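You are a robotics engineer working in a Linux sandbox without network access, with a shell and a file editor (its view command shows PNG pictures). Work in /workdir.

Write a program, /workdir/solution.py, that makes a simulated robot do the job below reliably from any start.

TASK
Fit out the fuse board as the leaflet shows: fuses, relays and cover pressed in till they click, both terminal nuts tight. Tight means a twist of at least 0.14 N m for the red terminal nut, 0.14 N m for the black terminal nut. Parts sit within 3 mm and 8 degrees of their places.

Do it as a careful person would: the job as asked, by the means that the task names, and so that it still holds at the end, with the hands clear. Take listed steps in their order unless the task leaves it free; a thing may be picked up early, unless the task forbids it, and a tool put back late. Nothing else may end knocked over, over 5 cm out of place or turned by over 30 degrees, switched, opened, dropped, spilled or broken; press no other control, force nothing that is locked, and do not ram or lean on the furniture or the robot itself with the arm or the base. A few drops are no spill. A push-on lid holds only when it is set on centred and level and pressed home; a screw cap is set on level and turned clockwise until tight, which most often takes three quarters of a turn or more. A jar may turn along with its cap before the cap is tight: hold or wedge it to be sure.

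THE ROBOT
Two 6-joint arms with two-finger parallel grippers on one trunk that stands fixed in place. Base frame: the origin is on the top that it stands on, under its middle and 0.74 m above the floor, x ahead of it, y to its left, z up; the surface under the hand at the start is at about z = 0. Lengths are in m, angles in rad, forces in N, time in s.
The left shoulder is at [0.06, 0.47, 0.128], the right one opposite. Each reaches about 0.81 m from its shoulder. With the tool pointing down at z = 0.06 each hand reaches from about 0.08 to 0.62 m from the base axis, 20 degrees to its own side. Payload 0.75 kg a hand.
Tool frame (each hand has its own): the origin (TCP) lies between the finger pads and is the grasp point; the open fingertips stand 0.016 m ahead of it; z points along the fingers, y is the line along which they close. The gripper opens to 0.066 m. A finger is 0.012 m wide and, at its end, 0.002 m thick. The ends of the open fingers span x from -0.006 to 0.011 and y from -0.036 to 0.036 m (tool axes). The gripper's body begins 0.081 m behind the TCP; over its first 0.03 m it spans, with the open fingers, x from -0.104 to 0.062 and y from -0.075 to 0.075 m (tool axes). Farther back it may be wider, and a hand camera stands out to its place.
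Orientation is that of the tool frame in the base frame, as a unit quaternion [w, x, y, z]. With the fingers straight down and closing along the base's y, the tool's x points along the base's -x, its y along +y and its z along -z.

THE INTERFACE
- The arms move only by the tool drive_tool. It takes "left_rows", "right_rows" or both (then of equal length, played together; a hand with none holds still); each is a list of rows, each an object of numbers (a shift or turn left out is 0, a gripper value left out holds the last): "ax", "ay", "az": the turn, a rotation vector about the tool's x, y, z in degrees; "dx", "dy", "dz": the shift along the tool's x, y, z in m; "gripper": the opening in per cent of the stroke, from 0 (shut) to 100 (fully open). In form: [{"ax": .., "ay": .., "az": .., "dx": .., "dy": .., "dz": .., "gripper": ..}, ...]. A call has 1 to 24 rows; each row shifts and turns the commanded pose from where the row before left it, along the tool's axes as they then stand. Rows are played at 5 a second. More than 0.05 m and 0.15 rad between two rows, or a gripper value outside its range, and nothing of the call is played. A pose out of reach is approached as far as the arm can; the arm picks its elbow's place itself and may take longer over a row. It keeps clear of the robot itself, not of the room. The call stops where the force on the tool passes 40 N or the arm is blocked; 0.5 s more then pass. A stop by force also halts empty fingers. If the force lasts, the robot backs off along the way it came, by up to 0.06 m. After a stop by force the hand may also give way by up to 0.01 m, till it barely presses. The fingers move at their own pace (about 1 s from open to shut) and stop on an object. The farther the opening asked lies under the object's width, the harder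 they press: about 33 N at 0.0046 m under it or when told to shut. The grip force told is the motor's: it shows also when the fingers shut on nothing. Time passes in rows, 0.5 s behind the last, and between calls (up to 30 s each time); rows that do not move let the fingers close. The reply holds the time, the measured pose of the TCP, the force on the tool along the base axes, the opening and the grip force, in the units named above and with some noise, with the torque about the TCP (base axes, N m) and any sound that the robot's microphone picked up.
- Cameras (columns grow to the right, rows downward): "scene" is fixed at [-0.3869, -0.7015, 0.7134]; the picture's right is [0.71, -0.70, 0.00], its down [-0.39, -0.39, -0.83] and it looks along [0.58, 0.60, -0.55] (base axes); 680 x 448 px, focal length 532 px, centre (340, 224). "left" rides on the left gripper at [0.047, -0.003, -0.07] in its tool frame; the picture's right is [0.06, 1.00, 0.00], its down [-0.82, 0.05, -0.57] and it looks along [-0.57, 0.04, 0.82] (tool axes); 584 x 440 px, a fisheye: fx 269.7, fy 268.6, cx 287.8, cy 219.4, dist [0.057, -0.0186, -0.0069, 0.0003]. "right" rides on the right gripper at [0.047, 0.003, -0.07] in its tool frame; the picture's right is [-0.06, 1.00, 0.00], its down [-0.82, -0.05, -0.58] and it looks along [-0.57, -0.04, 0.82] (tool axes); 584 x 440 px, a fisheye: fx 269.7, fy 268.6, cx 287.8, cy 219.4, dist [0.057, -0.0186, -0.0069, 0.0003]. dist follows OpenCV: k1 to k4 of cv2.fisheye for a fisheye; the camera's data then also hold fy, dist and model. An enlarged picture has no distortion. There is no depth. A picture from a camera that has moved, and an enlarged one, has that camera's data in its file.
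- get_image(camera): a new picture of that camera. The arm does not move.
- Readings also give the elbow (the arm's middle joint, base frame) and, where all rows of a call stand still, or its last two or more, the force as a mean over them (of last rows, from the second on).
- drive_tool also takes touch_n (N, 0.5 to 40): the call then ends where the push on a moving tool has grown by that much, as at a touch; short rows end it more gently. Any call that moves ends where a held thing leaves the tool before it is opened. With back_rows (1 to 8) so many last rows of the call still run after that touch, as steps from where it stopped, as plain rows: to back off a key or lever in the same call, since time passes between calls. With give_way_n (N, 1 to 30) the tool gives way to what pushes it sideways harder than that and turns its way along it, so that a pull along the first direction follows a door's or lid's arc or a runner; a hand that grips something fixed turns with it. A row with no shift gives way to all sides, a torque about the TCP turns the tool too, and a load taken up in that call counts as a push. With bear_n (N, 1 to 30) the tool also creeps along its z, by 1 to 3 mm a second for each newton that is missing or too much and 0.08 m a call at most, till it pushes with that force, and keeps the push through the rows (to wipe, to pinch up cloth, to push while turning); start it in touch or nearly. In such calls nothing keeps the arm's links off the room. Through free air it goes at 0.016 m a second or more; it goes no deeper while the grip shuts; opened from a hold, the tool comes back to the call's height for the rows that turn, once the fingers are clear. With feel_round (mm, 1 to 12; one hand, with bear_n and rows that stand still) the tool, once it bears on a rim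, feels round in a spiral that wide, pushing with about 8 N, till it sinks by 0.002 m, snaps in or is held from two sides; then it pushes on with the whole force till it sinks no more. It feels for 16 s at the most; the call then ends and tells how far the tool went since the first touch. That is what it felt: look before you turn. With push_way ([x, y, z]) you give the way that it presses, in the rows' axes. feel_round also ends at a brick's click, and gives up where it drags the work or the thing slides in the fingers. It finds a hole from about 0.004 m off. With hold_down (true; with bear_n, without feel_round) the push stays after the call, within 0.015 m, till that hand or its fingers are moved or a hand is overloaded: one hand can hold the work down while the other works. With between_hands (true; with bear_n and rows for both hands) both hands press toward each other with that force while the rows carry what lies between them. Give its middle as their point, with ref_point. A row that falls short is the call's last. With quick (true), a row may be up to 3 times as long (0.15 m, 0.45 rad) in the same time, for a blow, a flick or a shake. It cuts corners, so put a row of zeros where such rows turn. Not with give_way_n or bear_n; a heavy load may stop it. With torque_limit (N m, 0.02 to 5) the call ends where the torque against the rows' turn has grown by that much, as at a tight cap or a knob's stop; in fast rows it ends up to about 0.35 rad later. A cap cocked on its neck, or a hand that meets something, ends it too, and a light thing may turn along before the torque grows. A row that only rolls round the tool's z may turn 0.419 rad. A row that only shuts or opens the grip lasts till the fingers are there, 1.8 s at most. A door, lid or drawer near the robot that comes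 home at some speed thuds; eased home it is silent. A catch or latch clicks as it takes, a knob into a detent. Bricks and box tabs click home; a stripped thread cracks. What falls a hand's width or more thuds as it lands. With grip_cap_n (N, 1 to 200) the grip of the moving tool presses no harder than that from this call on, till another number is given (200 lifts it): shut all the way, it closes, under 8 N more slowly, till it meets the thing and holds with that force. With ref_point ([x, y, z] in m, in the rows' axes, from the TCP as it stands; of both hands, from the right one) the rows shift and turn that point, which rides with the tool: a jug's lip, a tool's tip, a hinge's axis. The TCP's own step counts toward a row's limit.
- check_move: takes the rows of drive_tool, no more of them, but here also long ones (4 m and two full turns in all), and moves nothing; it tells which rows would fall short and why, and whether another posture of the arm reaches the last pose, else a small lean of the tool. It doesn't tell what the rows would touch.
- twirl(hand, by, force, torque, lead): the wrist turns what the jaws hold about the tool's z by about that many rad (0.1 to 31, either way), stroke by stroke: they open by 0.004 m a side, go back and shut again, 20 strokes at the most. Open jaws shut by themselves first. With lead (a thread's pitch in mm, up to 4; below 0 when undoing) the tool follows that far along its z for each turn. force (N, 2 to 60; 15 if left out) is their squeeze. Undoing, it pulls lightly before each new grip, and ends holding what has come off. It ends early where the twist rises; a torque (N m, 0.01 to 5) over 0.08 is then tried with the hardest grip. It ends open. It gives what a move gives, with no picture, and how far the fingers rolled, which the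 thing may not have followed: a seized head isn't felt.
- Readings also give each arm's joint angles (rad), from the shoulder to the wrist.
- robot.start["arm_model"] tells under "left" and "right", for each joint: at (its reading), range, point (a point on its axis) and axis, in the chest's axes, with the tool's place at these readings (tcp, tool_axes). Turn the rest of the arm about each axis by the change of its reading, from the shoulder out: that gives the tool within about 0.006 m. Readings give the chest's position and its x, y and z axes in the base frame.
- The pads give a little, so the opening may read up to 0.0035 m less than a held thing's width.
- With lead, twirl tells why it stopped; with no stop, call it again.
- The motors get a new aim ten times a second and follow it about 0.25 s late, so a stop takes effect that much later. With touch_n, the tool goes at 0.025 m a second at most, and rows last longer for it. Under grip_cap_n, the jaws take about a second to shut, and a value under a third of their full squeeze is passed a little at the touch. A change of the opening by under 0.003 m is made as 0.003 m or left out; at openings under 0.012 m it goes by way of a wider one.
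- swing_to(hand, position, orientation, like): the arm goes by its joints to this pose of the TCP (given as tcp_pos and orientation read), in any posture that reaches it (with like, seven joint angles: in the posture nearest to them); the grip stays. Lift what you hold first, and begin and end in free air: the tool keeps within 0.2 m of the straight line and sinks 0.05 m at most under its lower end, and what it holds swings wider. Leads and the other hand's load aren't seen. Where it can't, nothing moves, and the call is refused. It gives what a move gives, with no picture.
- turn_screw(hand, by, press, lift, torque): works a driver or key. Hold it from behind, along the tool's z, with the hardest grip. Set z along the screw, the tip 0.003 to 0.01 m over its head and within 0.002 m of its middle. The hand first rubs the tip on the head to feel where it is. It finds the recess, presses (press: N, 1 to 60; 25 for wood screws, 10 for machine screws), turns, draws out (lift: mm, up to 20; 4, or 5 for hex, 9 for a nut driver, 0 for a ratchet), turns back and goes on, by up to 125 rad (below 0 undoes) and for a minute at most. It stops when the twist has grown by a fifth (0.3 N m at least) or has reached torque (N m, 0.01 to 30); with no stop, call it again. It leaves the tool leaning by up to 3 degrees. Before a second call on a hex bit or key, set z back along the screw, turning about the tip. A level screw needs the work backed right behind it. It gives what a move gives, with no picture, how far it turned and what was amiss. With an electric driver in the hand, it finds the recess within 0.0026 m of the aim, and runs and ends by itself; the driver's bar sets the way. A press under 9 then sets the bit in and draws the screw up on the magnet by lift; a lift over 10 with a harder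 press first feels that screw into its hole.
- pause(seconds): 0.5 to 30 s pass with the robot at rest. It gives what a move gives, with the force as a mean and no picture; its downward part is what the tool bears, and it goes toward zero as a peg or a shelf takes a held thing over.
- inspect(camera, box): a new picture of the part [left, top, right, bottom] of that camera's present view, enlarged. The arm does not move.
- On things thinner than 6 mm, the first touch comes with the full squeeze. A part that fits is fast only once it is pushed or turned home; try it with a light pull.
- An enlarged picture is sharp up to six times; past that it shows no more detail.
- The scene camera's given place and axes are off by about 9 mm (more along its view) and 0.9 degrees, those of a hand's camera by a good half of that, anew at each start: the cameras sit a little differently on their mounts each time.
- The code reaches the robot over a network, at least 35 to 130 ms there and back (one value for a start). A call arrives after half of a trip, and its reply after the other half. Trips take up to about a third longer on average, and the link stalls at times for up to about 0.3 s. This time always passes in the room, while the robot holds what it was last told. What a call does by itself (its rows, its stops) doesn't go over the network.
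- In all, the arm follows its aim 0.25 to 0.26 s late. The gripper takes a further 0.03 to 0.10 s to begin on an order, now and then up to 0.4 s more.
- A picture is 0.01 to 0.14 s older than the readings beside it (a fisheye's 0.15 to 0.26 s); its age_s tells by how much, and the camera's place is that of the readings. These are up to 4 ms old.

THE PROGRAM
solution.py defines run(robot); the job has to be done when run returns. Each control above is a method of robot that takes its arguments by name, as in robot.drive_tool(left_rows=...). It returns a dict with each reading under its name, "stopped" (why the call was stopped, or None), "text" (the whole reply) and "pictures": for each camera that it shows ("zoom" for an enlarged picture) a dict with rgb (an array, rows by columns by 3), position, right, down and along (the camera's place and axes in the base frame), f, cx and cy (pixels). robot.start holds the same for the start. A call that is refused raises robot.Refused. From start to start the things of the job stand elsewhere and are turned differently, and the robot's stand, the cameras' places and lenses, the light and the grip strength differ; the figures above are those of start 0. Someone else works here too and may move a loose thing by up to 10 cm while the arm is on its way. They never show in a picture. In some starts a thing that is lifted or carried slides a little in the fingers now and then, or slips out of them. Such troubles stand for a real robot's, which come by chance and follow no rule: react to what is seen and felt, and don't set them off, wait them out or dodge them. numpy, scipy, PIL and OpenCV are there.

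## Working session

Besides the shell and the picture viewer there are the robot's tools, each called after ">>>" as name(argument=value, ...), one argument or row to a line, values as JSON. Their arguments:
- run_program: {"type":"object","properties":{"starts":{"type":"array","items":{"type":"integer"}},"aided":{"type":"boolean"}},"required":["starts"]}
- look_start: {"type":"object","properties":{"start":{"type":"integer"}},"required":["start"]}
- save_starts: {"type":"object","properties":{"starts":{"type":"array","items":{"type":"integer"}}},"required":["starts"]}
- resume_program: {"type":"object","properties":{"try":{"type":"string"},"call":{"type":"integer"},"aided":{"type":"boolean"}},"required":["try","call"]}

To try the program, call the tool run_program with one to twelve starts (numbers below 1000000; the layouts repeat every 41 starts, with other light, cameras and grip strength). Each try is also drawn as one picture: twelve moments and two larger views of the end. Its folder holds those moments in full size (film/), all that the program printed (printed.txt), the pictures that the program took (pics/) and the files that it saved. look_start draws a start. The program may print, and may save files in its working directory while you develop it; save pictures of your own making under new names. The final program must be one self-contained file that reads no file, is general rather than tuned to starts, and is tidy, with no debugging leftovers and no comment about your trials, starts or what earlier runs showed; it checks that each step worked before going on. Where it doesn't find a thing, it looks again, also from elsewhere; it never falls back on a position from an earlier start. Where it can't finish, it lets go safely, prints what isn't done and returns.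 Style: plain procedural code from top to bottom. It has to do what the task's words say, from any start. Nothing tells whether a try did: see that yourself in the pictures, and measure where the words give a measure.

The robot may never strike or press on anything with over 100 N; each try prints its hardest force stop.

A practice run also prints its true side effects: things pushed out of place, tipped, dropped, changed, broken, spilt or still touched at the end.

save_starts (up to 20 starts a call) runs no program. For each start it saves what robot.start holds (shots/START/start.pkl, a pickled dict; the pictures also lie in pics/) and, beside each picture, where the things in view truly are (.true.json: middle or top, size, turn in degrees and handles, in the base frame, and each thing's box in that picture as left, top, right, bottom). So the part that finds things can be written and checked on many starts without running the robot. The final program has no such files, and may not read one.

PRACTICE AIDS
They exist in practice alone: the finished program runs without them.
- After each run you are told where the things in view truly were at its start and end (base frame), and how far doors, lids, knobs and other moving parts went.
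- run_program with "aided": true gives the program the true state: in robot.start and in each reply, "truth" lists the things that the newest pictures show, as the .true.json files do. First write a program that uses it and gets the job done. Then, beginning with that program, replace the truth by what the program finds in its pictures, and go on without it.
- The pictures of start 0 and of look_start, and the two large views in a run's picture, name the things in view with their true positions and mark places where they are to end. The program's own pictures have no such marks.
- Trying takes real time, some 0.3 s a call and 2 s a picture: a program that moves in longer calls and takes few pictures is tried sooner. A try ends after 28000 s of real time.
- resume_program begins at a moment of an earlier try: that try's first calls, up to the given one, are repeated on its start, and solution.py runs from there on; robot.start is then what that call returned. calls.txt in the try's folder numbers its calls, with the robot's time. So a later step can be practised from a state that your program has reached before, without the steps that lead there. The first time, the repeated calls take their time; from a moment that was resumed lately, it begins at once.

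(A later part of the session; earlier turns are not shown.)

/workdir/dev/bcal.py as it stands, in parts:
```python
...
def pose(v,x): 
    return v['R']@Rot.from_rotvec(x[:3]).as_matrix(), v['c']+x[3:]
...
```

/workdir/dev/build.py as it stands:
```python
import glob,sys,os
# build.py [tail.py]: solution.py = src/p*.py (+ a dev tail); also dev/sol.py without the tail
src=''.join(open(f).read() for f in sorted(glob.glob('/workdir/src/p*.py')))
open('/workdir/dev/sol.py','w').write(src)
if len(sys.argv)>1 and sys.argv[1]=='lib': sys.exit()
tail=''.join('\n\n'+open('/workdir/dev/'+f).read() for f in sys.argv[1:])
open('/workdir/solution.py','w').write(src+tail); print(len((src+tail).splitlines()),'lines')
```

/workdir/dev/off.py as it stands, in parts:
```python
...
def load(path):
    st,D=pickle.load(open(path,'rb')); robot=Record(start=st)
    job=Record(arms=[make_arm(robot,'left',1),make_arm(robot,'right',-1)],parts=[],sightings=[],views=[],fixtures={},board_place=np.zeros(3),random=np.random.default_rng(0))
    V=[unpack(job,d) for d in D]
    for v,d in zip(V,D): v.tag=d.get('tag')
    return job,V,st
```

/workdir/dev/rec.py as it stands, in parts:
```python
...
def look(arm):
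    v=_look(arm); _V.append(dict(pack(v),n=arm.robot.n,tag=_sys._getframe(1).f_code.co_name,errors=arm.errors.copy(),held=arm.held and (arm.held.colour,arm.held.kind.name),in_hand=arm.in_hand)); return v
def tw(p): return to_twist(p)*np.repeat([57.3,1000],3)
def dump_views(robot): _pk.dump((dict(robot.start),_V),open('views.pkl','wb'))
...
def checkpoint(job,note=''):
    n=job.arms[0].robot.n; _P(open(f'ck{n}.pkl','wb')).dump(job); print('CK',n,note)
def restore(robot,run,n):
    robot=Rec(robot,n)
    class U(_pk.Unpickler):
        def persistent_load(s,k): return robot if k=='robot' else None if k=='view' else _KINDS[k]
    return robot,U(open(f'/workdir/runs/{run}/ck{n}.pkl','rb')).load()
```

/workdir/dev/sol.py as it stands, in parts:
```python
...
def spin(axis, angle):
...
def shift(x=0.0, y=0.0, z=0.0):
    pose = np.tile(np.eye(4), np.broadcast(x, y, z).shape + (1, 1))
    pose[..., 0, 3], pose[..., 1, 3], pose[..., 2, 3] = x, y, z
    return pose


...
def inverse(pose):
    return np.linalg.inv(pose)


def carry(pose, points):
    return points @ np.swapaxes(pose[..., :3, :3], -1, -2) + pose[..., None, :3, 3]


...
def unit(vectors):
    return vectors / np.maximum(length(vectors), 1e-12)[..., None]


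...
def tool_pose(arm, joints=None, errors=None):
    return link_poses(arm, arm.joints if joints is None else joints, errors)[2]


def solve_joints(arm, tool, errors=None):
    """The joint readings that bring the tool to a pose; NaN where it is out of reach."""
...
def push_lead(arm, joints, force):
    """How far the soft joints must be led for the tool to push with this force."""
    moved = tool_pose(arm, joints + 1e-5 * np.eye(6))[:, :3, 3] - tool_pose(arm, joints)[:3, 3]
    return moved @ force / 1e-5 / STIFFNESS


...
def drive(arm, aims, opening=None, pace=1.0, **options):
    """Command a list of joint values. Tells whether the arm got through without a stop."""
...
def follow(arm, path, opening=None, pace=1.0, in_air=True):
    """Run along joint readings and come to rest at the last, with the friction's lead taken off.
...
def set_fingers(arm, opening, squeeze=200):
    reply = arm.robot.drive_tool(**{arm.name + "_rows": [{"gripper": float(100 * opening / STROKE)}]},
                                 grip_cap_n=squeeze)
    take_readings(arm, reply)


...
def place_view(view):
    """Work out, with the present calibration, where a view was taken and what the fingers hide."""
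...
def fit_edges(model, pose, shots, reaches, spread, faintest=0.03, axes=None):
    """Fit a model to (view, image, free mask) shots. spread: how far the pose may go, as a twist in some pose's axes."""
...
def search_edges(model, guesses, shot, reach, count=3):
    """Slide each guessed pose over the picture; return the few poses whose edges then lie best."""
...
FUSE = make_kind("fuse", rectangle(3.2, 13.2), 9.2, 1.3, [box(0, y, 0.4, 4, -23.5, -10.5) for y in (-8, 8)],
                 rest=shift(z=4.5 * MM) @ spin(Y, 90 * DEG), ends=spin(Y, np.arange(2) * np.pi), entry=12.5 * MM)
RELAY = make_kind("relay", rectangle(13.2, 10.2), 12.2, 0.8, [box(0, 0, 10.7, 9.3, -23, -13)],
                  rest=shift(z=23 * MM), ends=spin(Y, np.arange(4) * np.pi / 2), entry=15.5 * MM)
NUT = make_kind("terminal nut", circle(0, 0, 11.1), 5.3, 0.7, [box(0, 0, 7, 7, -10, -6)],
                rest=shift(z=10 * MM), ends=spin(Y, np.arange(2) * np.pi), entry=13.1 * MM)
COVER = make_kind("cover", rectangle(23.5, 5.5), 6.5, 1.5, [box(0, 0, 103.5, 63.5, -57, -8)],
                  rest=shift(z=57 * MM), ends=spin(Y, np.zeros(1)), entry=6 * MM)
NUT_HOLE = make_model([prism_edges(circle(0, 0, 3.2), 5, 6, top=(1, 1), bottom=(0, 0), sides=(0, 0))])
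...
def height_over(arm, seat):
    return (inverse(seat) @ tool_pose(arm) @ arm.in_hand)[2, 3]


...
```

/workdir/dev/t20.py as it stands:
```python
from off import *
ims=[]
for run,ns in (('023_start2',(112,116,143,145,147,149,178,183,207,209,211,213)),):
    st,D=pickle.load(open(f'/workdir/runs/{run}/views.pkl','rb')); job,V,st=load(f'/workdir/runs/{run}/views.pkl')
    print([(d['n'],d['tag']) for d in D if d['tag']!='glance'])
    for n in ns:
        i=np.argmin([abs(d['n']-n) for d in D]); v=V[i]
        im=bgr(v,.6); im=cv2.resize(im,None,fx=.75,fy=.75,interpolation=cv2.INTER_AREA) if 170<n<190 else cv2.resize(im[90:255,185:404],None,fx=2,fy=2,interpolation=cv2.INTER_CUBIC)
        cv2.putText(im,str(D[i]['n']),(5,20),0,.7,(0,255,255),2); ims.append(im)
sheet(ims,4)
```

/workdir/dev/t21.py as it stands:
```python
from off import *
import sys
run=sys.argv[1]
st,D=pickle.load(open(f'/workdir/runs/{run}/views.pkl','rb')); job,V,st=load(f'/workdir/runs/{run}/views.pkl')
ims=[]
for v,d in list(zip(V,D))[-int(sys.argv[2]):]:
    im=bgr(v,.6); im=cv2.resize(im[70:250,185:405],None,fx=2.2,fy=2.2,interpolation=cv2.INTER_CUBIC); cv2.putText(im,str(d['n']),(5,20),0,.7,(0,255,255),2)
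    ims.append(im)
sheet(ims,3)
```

View /workdir/view/a.png

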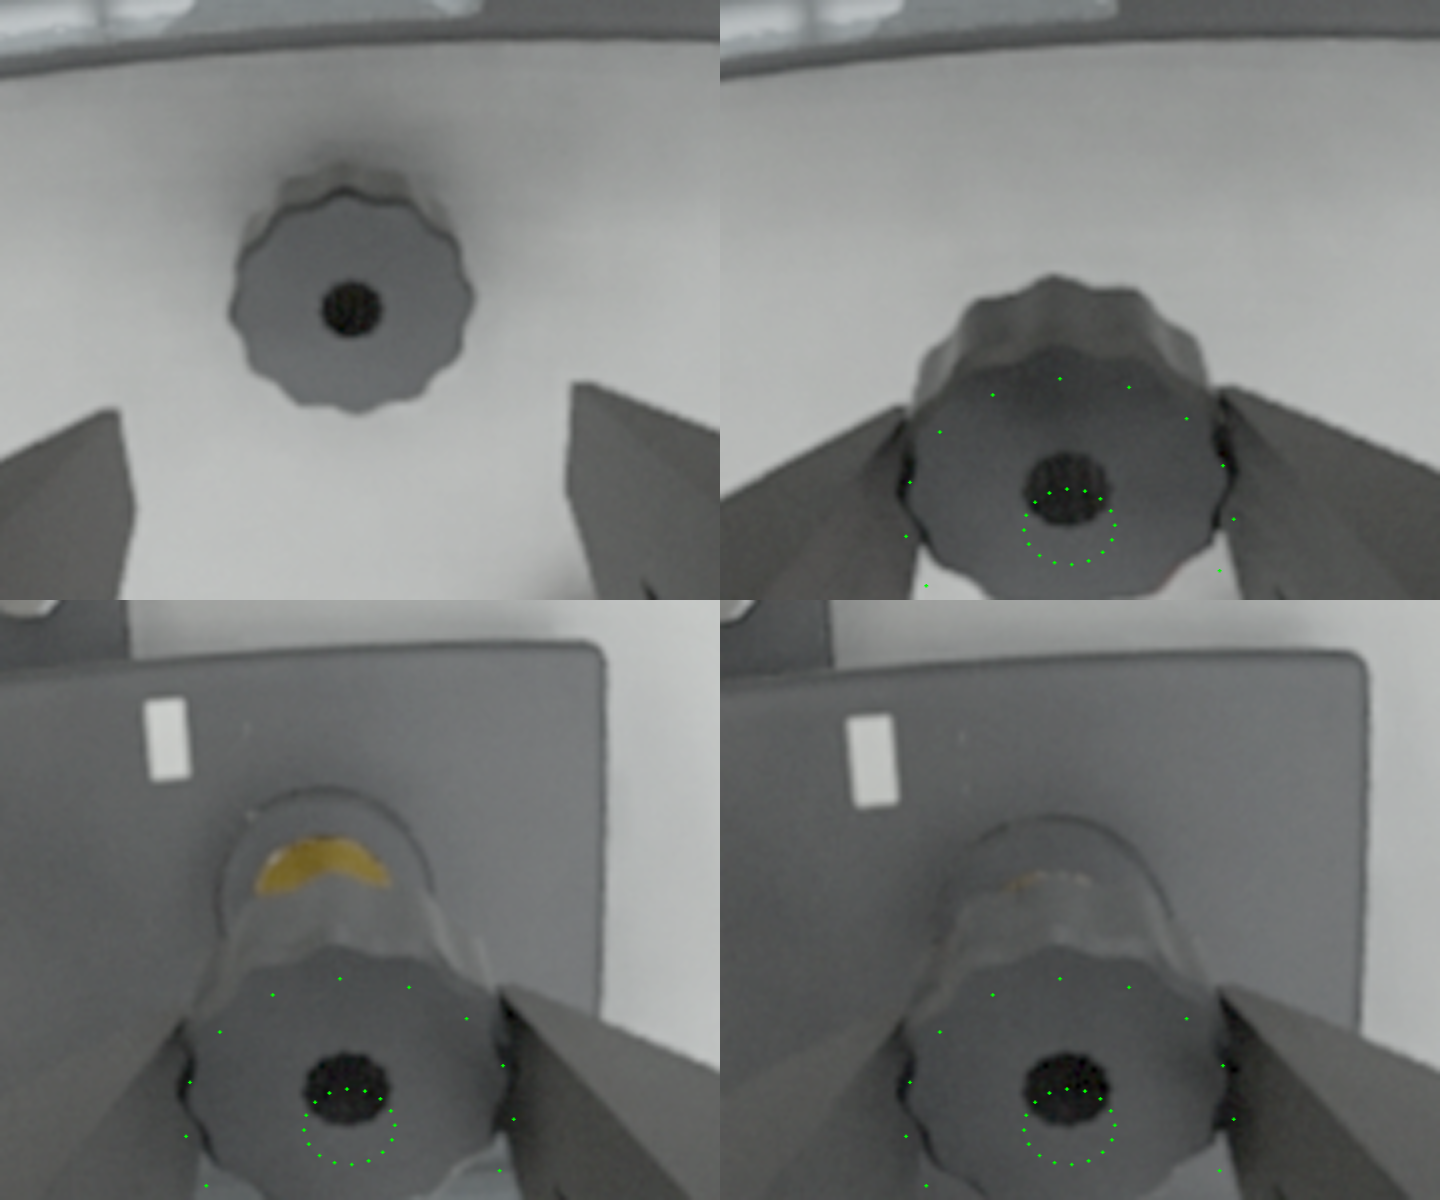

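```bash
cd /workdir/dev && python3 - <<'E'
s=open('off.py').read()
s=s.replace("robot=Record(start=st)\n","""
    if len(st['pictures'])<3:
        for p in sorted(glob.glob('/workdir/runs/*_'+path.split('/')[-2].split('_')[1]+'/views.pkl')):
            st=pickle.load(open(p,'rb'))[0]
            if len(st['pictures'])==3: break
    robot=Record(start=st)
""").replace("'rb')); \n","'rb'))\n")
open('off.py','w').write(s)
E
python3 t21.py 025_start2 6
```

```text
(no output)
```

View /workdir/view/a.png

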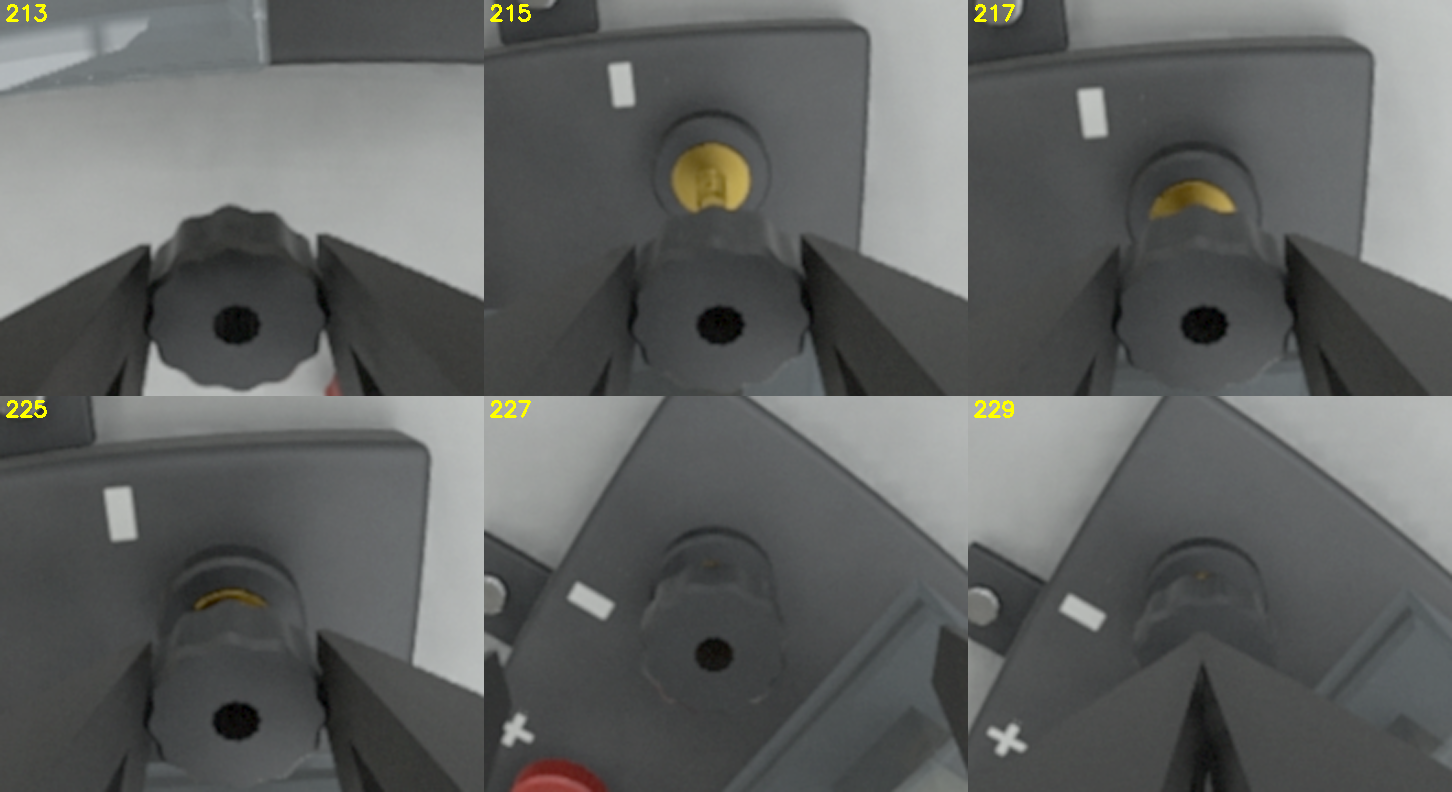

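```bash
cd /workdir/dev && cat > x11.py <<'E'
def st(arm,seat,k,r=None): print(' ',k,round(arm.robot.t),tw(inverse(seat)@tool_pose(arm)@arm.in_hand)[3:],'tilt',(tool_pose(arm)[:2,2]*57.3),round(arm.joints[5],3),arm.force,r and r[arm.name+'_wrist_torque'],arm.width,arm.stopped,arm.heard.split())
_tr=take_readings
def take_readings(arm,r): _tr(arm,r); arm.r=r
def run(robot):
    robot,job=restore(robot,'025_start2',225); arm=job.arm; seat=job.seat
    try:
        q=solve_joints(arm,shift(z=.002)@seat@inverse(arm.in_hand))
        drive(arm,[q,q],pace=.25); st(arm,seat,'down',arm.r)
        for stroke in range(7):
            while arm.joints[5]<2.3:
                T=tool_pose(arm); q=arm.joints+push_lead(arm,arm.joints,np.array([0,0,-5.])); 
                q=arm.aim.copy(); q[5]+=1.4; q[5]=min(q[5],2.8)
                ok=drive(arm,[q],torque_limit=.12); st(arm,seat,stroke,arm.r)
                if not ok: break
            if not ok: break
            set_fingers(arm,.034); arm.aim=arm.joints
            h=height_over(arm,seat); 
            T=tool_pose(arm); G=shift(*seat[:2,3],T[2,3]-.001)@spin(Y,np.pi); q=solve_joints(arm,G); q[5]=-2.7
            follow(arm,[q]); follow(arm,[q]); st(arm,seat,'back',arm.r); look(arm); set_fingers(arm,0); st(arm,seat,'shut',arm.r)
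            q=arm.joints+push_lead(arm,arm.joints,np.array([0,0,-4.])); drive(arm,[q])
        checkpoint(job); look(arm)
    finally: dump_views(robot)
E
python3 build.py rec.py x11.py
```

```text
1505 lines
```

>>> resume_program(
  try="025_start2",
  call=225,
)

```text
start 2: the program ran to its end; ended at 474 s after 46 calls; force stops 0; side effects: fb nut1 is still touched; fb cover is still touched; picture: runs/026_start2/film.png
truly, at the start (base frame, m): blue fuse middle [0.428, 0.028, 0.005], turned -107.0 degrees; red fuse middle [0.081, 0.185, 0.005], turned -2.0 degrees; orange fuse middle [0.176, 0.08, 0.005], turned 170.0 degrees; green fuse middle [0.394, 0.171, 0.005], turned 35.0 degrees; yellow fuse middle [0.24, 0.312, 0.007], turned -69.0 degrees; green fuse middle [0.125, -0.007, 0.005], turned -37.0 degrees; yellow fuse middle [0.435, 0.158, 0.005], turned 99.0 degrees; orange fuse middle [0.493, 0.338, 0.005], turned 21.0 degrees; black relay middle [0.18, 0.254, 0.018], turned 135.0 degrees; cream relay middle [0.332, 0.374, 0.018], turned 4.0 degrees; red terminal nut middle [0.154, -0.154, 0.008], turned 97.0 degrees; black terminal nut middle [0.212, -0.12, 0.008], turned 136.0 degrees; fuse cover middle [0.385, -0.37, 0.033], turned -24.0 degrees; leaflet middle [0.567, 0.01, 0.133], turned -91.0 degrees
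truly, at the end (base frame, m): blue fuse middle [0.334, 0.056, 0.043], turned -90.0 degrees; red fuse middle [0.081, 0.185, 0.005], turned -2.0 degrees; orange fuse middle [0.176, 0.08, 0.005], turned 170.0 degrees; green fuse middle [0.394, 0.171, 0.005], turned 35.0 degrees; yellow fuse middle [0.24, 0.312, 0.007], turned -69.0 degrees; green fuse middle [0.125, -0.007, 0.005], turned -37.0 degrees; yellow fuse middle [0.435, 0.158, 0.005], turned 99.0 degrees; orange fuse middle [0.493, 0.338, 0.005], turned 21.0 degrees; black relay middle [0.336, -0.09, 0.044], turned -89.0 degrees; cream relay middle [0.284, -0.09, 0.044], turned 89.0 degrees; red terminal nut middle [0.154, -0.154, 0.008], turned 97.0 degrees; black terminal nut middle [0.274, -0.16, 0.042], turned -3.0 degrees; fuse cover middle [0.311, -0.021, 0.053], turned 90.0 degrees; leaflet middle [0.567, 0.01, 0.133], turned -91.0 degrees
 -4.4  2.2] [0.19, -0.27, 0.09] 0.024 None []
  0 378 [-0.9  -0.06  4.21] tilt [ 0.02 -0.04] 2.799 [-2.  -3.3  4.2] [0.2, 0.22, 0.01] 0.024 None []
  back 390 [-1.03  0.6   2.21] tilt [-0.04 -0.09] -2.707 [ 1.2  0.1 -2.8] [-0.01, -0.03, -0.01] 0.0337 None []
  shut 391 [-1.42 -0.12  2.4 ] tilt [-0.15 -0.12] -2.709 [ 2.4  1.2 -0.1] [-0.18, 0.1, -0.01] 0.0233 None []
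  1 396 [-2.13  0.08  2.28] tilt [0.09 0.37] -1.324 [4.4 3.1 0.1] [-0.22, 0.03, 0.08] 0.0233 None []
  1 399 [-1.58  0.62  2.09] tilt [0.18 0.45] 0.083 [4.9 3.3 0. ] [0.2, -0.12, -0.02] 0.0233 None []
  1 402 [-1.39  0.59  1.72] tilt [0.07 0.06] 1.478 [ 4.5  2.4 -0.3] [0.07, -0.15, 0.05] 0.0233 None []
  1 405 [-1.36  0.12  1.58] tilt [-0.4  -0.07] 2.785 [2.3 0.  0.3] [0.17, -0.19, 0.08] 0.0233 None []
  back 416 [0.43 0.52 0.13] tilt [ 0.02 -0.3 ] -2.695 [-0.1 -0.8  0.4] [-0.14, 0.12, 0.04] 0.0341 None []
  shut 418 [-1.1  -1.01  0.31] tilt [-0.12 -0.22] -2.701 [-2.5 -5.1 -0.3] [0.14, -0.15, -0.04] 0.024 None []
  2 421 [-2.75 -0.41  0.09] tilt [0.24 0.44] -1.316 [ 3.8  5.8 -0.7] [-0.16, 0.15, 0.05] 0.024 None []
  2 424 [-2.54  1.36  0.  ] tilt [0.48 0.6 ] 0.088 [ 5.3  3.9 -0.8] [0.22, -0.14, -0.01] 0.024 None []
  2 428 [-0.89  1.29 -0.17] tilt [0.18 0.04] 1.476 [5.8 4.6 3.8] [0.12, -0.18, 0.04] 0.024 None []
  2 430 [-0.34 -0.16 -0.49] tilt [-0.27 -0.26] 2.778 [-0.4 -2.5  5.5] [0.09, -0.16, 0.07] 0.024 None []
  back 442 [-0.6   1.15 -0.83] tilt [ 0.43 -0.21] -2.758 [5.8 2.2 1.6] [-0.03, 0.25, -0.09] 0.0332 None ['pop']
  shut 443 [-1.41 -0.67 -0.85] tilt [ 0.32 -0.24] -2.765 [2.9 0.7 1.5] [-0.11, 0.02, -0.03] 0.0233 None ['pop']
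  3 449 [-2.32 -0.27 -1.06] tilt [0.49 0.27] -1.396 [5.9 1.6 0.5] [-0.18, -0.02, 0.1] 0.0233 None ['pop']
  3 452 [-2.28  1.03 -1.37] tilt [0.81 0.53] -0.003 [7.2 2.8 0.4] [0.13, -0.28, 0.02] 0.0233 None ['pop']
  3 454 [-1.03  1.11 -1.22] tilt [ 0.81 -0.14] 1.417 [ 5.   0.4 -0.2] [0.12, -0.13, 0.01] 0.0233 None ['pop']
  3 457 [-0.73 -0.11 -1.53] tilt [ 0.34 -0.65] 2.784 [5.9 1.6 3. ] [-0.18, 0.18, 0.05] 0.0233 None ['pop']
  back 469 [ 1.93  0.82 -4.47] tilt [-0.38 -0.64] -2.704 [ 0.3 -4.5  2.1] [0.1, 0.09, -0.03] 0.0339 None ['pop']
  shut 470 [-1.1  -1.05 -4.48] tilt [-0.14 -0.22] -2.706 [ 0.  -0.8  2.9] [-0.1, 0.08, -0.01] 0.0235 None ['pop']
  4 474 [-2.22 -0.87 -4.57] tilt [0.24 0.17] -1.809 [-0.8  0.7  0.2] [0.52, 0.35, -0.2] 0.0235 stopped in row 8 (right hand): the torque grew by the amount asked; the commanded pose is now the measured one ['pop']
CK 270
```

```bash
cd /workdir && head -8 runs/026_start2/printed.txt | cut -c1-200; tail -4 runs/026_start2/log.txt | cut -c1-300; cd dev; python3 t21.py 026_start2 5
```

```text
  down 372 [-1.95  0.18  7.87] tilt [0.34 0.55] -0.653 [-0.7 -0.3  2.5] [-0.13, 0.16, -0.02] 0.024 None []
  0 374 [-2.42  0.81  6.97] tilt [0.3  0.71] 0.736 [ 0.5 -1.1  3.2] [-0.01, -0.08, 0.05] 0.024 None []
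  0 377 [-0.87  0.6   4.21] tilt [0.09 0.18] 2.133 [-0.9 -4.4  2.2] [0.19, -0.27, 0.09] 0.024 None []
  0 378 [-0.9  -0.06  4.21] tilt [ 0.02 -0.04] 2.799 [-2.  -3.3  4.2] [0.2, 0.22, 0.01] 0.024 None []
  back 390 [-1.03  0.6   2.21] tilt [-0.04 -0.09] -2.707 [ 1.2  0.1 -2.8] [-0.01, -0.03, -0.01] 0.0337 None []
  shut 391 [-1.42 -0.12  2.4 ] tilt [-0.15 -0.12] -2.709 [ 2.4  1.2 -0.1] [-0.18, 0.1, -0.01] 0.0233 None []
  1 396 [-2.13  0.08  2.28] tilt [0.09 0.37] -1.324 [4.4 3.1 0.1] [-0.22, 0.03, 0.08] 0.0233 None []
  1 399 [-1.58  0.62  2.09] tilt [0.18 0.45] 0.083 [4.9 3.3 0. ] [0.2, -0.12, -0.02] 0.0233 None []
268 470.0 drive_tool right set_fingers<run<_run_code<_run_module_as_main {'right_rows': 1, 'grip_cap_n': 200} [0.2698, -0.1592, 0.0478] [0.0, -0.8, 2.9] [-0.1, 0.08, -0.01] 0.0235 []
269 470.8 drive_tool right run<_run_code<_run_module_as_main {'right_rows': 1} [0.2698, -0.1592, 0.0477] [2.5, -0.9, 10.7] [-0.27, 0.11, -0.08] 0.0235 []
270 474.1 drive_tool right run<_run_code<_run_module_as_main {'right_rows': 10, 'torque_limit': 0.12} [0.2698, -0.1571, 0.0477] [-0.8, 0.7, 0.2] [0.52, 0.35, -0.2] 0.0235 ['stopped in row 8 (right hand): the torque grew by the amount asked; the commanded pose is now the measured one']
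271 474.1 get_image right look<look<run<_run_code<_run_module_as_main {'camera': 'right'}     
```

View /workdir/view/a.png

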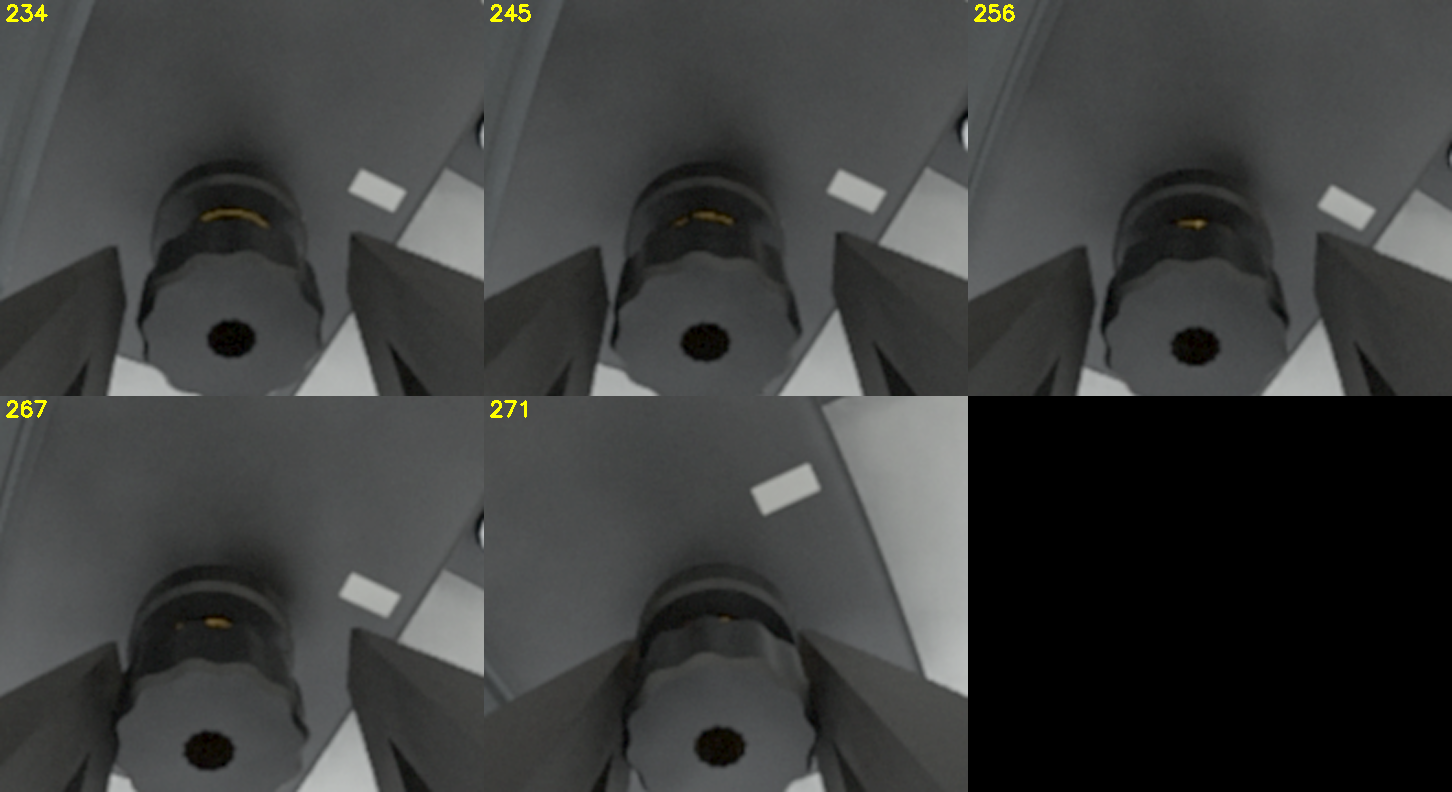

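```bash
cd /workdir/dev && cat > t22.py <<'E'
from off import *
import io
def ck(run,n):
    K=dict(F=FUSE,R=RELAY,N=NUT,C=COVER)
    class U(pickle.Unpickler):
        def persistent_load(s,k): return K.get(k)
    return U(open(f'/workdir/runs/{run}/ck{n}.pkl','rb')).load()
if __name__=='__main__':
  J=ck('025_start2',225)
  for run in ('025_start2','026_start2'):
    st,D=pickle.load(open(f'/workdir/runs/{run}/views.pkl','rb')); job,V,st=load(f'/workdir/runs/{run}/views.pkl')
    for v,d in zip(V,D):
        if d['n']<215 or d['n']==229: continue
        v.arm.errors=d['errors']; place_view(v); T=tool_pose(v.arm,v.joints)
        g=search_edges(NUT_HOLE,[shift(z=.005 if d['n']>220 else .03)@J.seat],(v,v.grey,v.free*0+1),24)[0]
        f=fit_edges(NUT_HOLE,g,[(v,v.grey,v.free*0+1)],[4,3,2,2],np.r_[[1e-4]*3,.004,.004,.02],.05)
        o=v.pose[:3,3]; r=unit(carry(f.pose,np.array([[0,0,.006]]))[0]-o); t=(J.seat[:2,3]-o[:2])@r[:2]/(r[:2]@r[:2])
        print(d['n'],round(f.share,2),'by axis',(o+t*r-J.seat[:3,3])*1000-[0,0,6],'by size',(f.pose[:3,3]-J.seat[:3,3])*1000,'tcp',(T[:3,3]-J.seat[:3,3])*1000,round(v.joints[5],2))
E
python3 t22.py; grep -v inhand ../runs/023_start3/printed.txt | cut -c1-120 | head -70
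```

```text
215 1.0 by axis [-2.75  0.08 39.34] by size [-2.72  4.84 33.11] tcp [-2.79  3.78 47.46] -0.65
217 1.0 by axis [-3.28  0.08 19.48] by size [-3.52 -0.45 19.52] tcp [-3.35  2.03 30.13] -0.65
225 1.0 by axis [-2.4   0.09 11.59] by size [-2.33  4.72  5.47] tcp [-2.46  3.64 19.92] -0.65
227 1.0 by axis [-1.27  1.83  7.45] by size [0.5  3.16 3.31] tcp [-0.75  3.4  38.34] 0.26
234 1.0 by axis [-0.08  0.17  8.25] by size [-4.2  -1.7   2.27] tcp [-2.69 -1.98 14.  ] -2.71
245 1.0 by axis [-0.06  0.13  7.23] by size [-3.91 -1.46  1.73] tcp [-2.64 -3.34 11.59] -2.7
256 1.0 by axis [ 0.04 -0.07  5.97] by size [-3.17 -1.73  1.17] tcp [-1.7  -2.57 10.85] -2.76
267 1.0 by axis [ 0.02 -0.06  6.1 ] by size [-4.04 -1.62  0.65] tcp [-2.45 -5.07  7.4 ] -2.71
271 1.0 by axis [-0.37 -0.76  6.38] by size [-4.61  1.25  0.26] tcp [-5.22  1.25  7.04] -1.81
search 18 106.9
CK 46 
exam blue [131.07 158.85   3.91] 0.165914948896638 116.1
plan True left 6.5 [168.06  -0.    64.51 -15.37   0.     8.1 ] 0.041 0.6
lined [-0.07  0.03  0.18  0.37  0.06 14.93] [ 0.03 -0.05 -0.   -0.69  0.86  0.21]
CK 67 
  0.0095 [ 0.21 -0.26  0.06  0.92 -0.07 11.03] [ 0.9 -0.5  1.2] None []
  0.0055 [ 0.23 -0.5  -0.05  0.91 -0.03  6.81] [ 0.2 -0.6  3.5] None []
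  0.0015 [ 0.11 -0.06  0.07  0.92 -0.05  4.93] [-6.   3.1  7.9] None []
  6 [ 0.16 -0.22 -0.37  1.24  0.11  0.58] [-1.3  1.  11.6] None ['snap']
  12 [ 0.16  0.04 -0.12  1.22  0.13 -0.16] [ 0.5 -0.3 14.2] None ['snap']
  18 [ 0.1   0.03  0.03  1.14  0.26 -0.45] [ 4.3  0.6 22.5] None ['snap']
  24 [ 0.12 -0.05  0.2   1.11  0.3  -0.61] [ 5.  -2.3 24. ] None ['snap']
  30 [ 0.26  0.55  0.08  0.34  0.39 -1.96] [ 3.4 -3.2 26.3] None ['snap']
['snap']
CK 80 
exam cream [169.1  369.67  22.74] 0.24141359753493968 165.5
plan True left 3.0 [179.33  -0.    15.69  -5.26   0.    12.58] 0.034 0.2
lined [-0.4   0.67  0.52 -1.91  3.   23.4 ] [-0.01 -0.16 -0.05  0.01  0.26  1.04]
CK 102 
  0.0125 [-0.16  0.09  0.23 -0.91  3.01 19.59] [-0.7  0.4  0.3] None []
  0.0085 [-0.17  0.08  0.2  -0.57  3.16 16.4 ] [-0.8  2.4 -1.3] None []
  0.0045 [-0.18  0.23  0.16 -0.68  2.31 11.63] [-1.9  2.  -0.8] None []
  0.0005 [-0.44  0.29  0.08 -1.69  0.93  6.12] [-3.6  4.5 -2.2] None []
  6 [-0.38  0.2   0.31 -1.92  0.94  4.73] [-1.7  1.9  4.4] None []
  12 [-0.38  0.2   0.31 -1.92  0.94  4.73] [-2.2  1.9  9. ] None []
  18 [-0.3   0.29  0.31 -1.85  0.9   4.64] [ 1.2 -2.4 15.4] None []
  24 [-0.3   0.28  0.4  -1.84  0.9   4.45] [ 0.  -1.4 19.1] None []
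  30 [-0.3   0.28  0.4  -1.64  0.9   4.35] [ 3.3 -7.1 25.3] None []
[]
CK 116 
exam black [353.03 570.16  19.78] 0.1653668807389984 210.6
plan True left 2.4 [-180.01    0.      0.     -4.5     0.     13.3 ] 0.034 0.1
lined [-0.09  0.06  1.6  -0.15 -4.91 26.42] [-0.32  0.08 -0.1  -0.91  0.16  1.55]
CK 138 
  0.0125 [-0.23  0.36  0.36 -1.15 -5.51 25.06] [ 2.  -3.  -0.2] None []
  0.0085 [-0.14  0.28  0.33 -0.34 -4.68 22.86] [-4.9  6.4 -3. ] None []
  0.0045 [-0.47  0.45  0.55 -1.14 -6.   20.47] [ 4.1 -5.6  1. ] None []
  0.0005 [-0.38  0.69  0.55 -0.83 -5.21 15.69] [ 2.4 -3.9  0.9] None []
blocked
```

```bash
cd /workdir/dev && cut -c1-120 ../runs/023_start2/printed.txt | sed -n 18,75p; grep -n inhand ../runs/023_start3/printed.txt; python3 t20.py
```

```text
  0.0095 [ 0.05 -0.16  0.24 -0.44 -0.24 11.98] [ 0.   0.8 -0.2] None []
  0.0055 [ 0.11 -0.17 -0.44  0.53 -1.41  9.47] [-3.3  5.2  5. ] None []
  0.0015 [-0.42 -0.46  0.09  0.42 -1.04  4.82] [-4.8  7.9  7.2] None []
  6 [ 0.04 -0.4  -0.44  0.62 -1.34  3.52] [-6.4  9.1 15.7] None []
  12 [ 0.08 -0.07 -0.11  0.87 -1.37 -0.73] [-2.4  2.4 18.1] None ['snap']
  18 [ 0.    0.01 -0.13  0.83 -1.36 -0.86] [-5.5  4.3 21.4] None ['snap']
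  24 [ 0.03  0.08  0.05  0.84 -1.29 -1.05] [-1.4  1.  27.9] None ['snap']
  30 [ 0.06  0.11 -0.03  0.83 -1.3  -1.16] [ 0.1 -0.8 31.5] None ['snap']
['snap']
CK 99 
exam cream [332.09 373.67  20.7 ] 0.1977703545923115 198.2
plan True left 3.2 [  -0.   -170.01   -0.      5.26    0.     12.58] 0.034 0.1
  inhand 112 0.93 [-0.25  0.4   0.41 -0.44  0.11 -0.5 ]
  inhand 114 0.88 [-0.08  0.75  0.35 -0.02 -0.02  0.69]
  inhand 116 0.87 [ 0.37 -0.02  0.04 -0.    0.07 -0.02]
lined [-0.12  0.19  0.08 -1.17 -1.21 20.41] [ 0.21 -0.14 -0.11 -0.78 -0.07  0.85]
CK 120 
  0.0125 [ 0.05  0.18  0.07 -1.57 -0.71  8.67] [  6.5 -13.7  -0.1] None []
  0.0085 [-0.05 -0.22 -0.14 -0.28  1.05  4.59] [  8.6 -16.    3.6] None []
  0.0045 [ 0.13 -0.06 -0.   -0.2   1.    4.55] [  6.7 -14.5   4.5] None []
  0.0005 [-0.02  0.43 -0.07 -0.03  1.12  4.48] [-7.3 13.6 -4.1] None []
  6 [-0.02  0.27 -0.05 -0.09  1.    4.28] [-1.2  0.9  9.6] None []
  12 [-0.11  0.03 -0.04 -0.05  1.26  2.61] [-5.5  8.9 11.8] None []
  18 [ 0.04 -0.14 -0.23 -0.2   1.03 -1.63] [  4.2 -10.6  18.5] None ['snap']
  24 [ 0.04 -0.14 -0.24 -0.2   1.03 -1.73] [ 2.4 -6.  21.8] None ['snap']
  30 [-0.03 -0.05 -0.09 -0.23  1.01 -2.01] [  5.  -15.2  31.7] None ['snap']
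['snap']
CK 134 
exam black [179.58 253.13  18.22] 0.11619661612802396 244.4
plan True left 3.2 [177.28  -0.    31.26  -7.71   0.    12.41] 0.034 0.1
  inhand 145 0.79 [-0.35 -0.73  0.23  0.46 -0.15 -0.3 ]
  inhand 147 0.53 [-0.33  0.03  0.12 -0.24 -0.08 -0.45]
  inhand 149 0.58 [-0.56 -4.92 -0.53  0.74 -0.09  0.72]
lined [-0.07  0.17 -0.25 -0.18  0.44 17.68] [-0.16  0.2  -0.06  0.79  0.39  0.29]
CK 151 
  0.0125 [-0.21  0.24  0.15 -0.07  0.55  6.27] [  8.7 -15.    4.5] None []
  0.0085 [-0.02  0.08 -0.1  -0.12  0.54  6.2 ] [ 10.3 -16.    3.8] None []
  0.0045 [ 0.06 -0.   -0.1   0.21  0.65  6.12] [  8.6 -13.7   5.1] None []
  0.0005 [ 0.22 -0.33 -0.13  0.72  0.34  6.15] [  7.3 -12.4   5.4] None []
  6 [ 0.27 -0.59  0.08  0.8   0.23  5.98] [-3.8  6.4  7.6] None []
  12 [ 0.27 -0.59  0.08  0.91  0.23  5.88] [-0.3  2.3 13.6] None []
  18 [ 0.43 -0.6   0.09  0.82  0.27  5.72] [-5.9 10.7 17. ] None []
  24 [ 0.28 -0.26 -0.02 -0.28 -0.35  3.47] [  4.7 -11.   29.2] None []
  30 [ 0.06 -0.01 -0.25 -0.15 -2.06 -2.28] [-6.   7.4 21.3] None ['snap']
['snap']
CK 165 
exam clear [ 384.28 -371.23   56.56] 1.0 288.3
plan True right 2.5 [-180.01    0.      0.     -4.5     0.     12.3 ] 0.026000000000000006 0.1
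  inhand 178 1.0 [ 0.09 -0.2  -0.22  0.2   0.03  0.4 ]
  inhand 181 1.0 [ 0.06  0.16 -0.01  0.22 -0.12 -0.03]
  inhand 183 0.98 [-0.01 -0.07  0.02  0.1   0.04 -0.07]
lined [ 0.24  0.07 -0.2  -0.92  0.68  9.36] [0. 0. 0. 0. 0. 0.]
CK 187 
  0.003 [-0.1   0.06  0.16  0.13 -0.36  3.23] [-5.1 -8.  -3.3] None []
  6 [ 0.07  0.07  0.01 -0.58  0.06  0.65] [1.9 4.8 5.8] None []
  12 [ 0.14  0.15  0.02 -0.69  0.07  0.15] [ 0.4  3.  10.1] None []
  18 [ 0.06  0.23  0.02 -1.51  0.44 -0.97] [ 1.7  1.6 14.3] None ['snap']
  24 [ 0.22  0.24  0.02 -1.61  0.38 -1.06] [ 4.4  8.5 21.8] None ['snap']
5:  inhand 61 0.8 [-0.33 -0.64 -0.31  0.07 -0.09 -1.06]
6:  inhand 64 0.86 [-0.06  1.31  0.15  0.1  -0.14 -0.19]
7:  inhand 66 0.95 [-0.2  -0.04  0.    0.11 -0.12 -0.22]
22:  inhand 94 0.84 [ 0.64 -0.45 -0.06 -0.31 -0.05 -0.84]
23:  inhand 96 0.8 [-0.4   0.04  0.23  0.01  0.04  0.47]
24:  inhand 98 0.84 [-0.16 -0.52  0.43 -0.01 -0.07  0.16]
40:  inhand 130 0.85 [ 0.36  0.08 -0.28  0.72  0.01  0.46]
41:  inhand 132 0.61 [-0.03 -0.73  0.25 -0.08  0.03 -0.24]
42:  inhand 134 0.53 [-0.23  0.29 -0.04  0.07 -0.01  0.1 ]
[(32, 'pick_up'), (40, 'pick_up'), (42, 'set_down'), (52, 'pick_up'), (59, 'pick_up'), (61, 'set_down'), (72, 'pick_up'), (77, 'pick_up'), (80, 'line_up'), (82, 'line_up'), (95, 'run'), (99, 'run'), (105, 'pick_up'), (112, 'pick_up'), (114, 'line_up'), (116, 'line_up'), (130, 'run'), (134, 'run'), (140, 'pick_up'), (145, 'pick_up'), (147, 'line_up'), (149, 'line_up'), (161, 'run'), (165, 'run'), (172, 'pick_up'), (178, 'pick_up'), (181, 'line_up'), (183, 'line_up'), (194, 'run'), (198, 'run'), (204, 'pick_up'), (209, 'pick_up'), (211, 'line_up'), (213, 'line_up')]
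```

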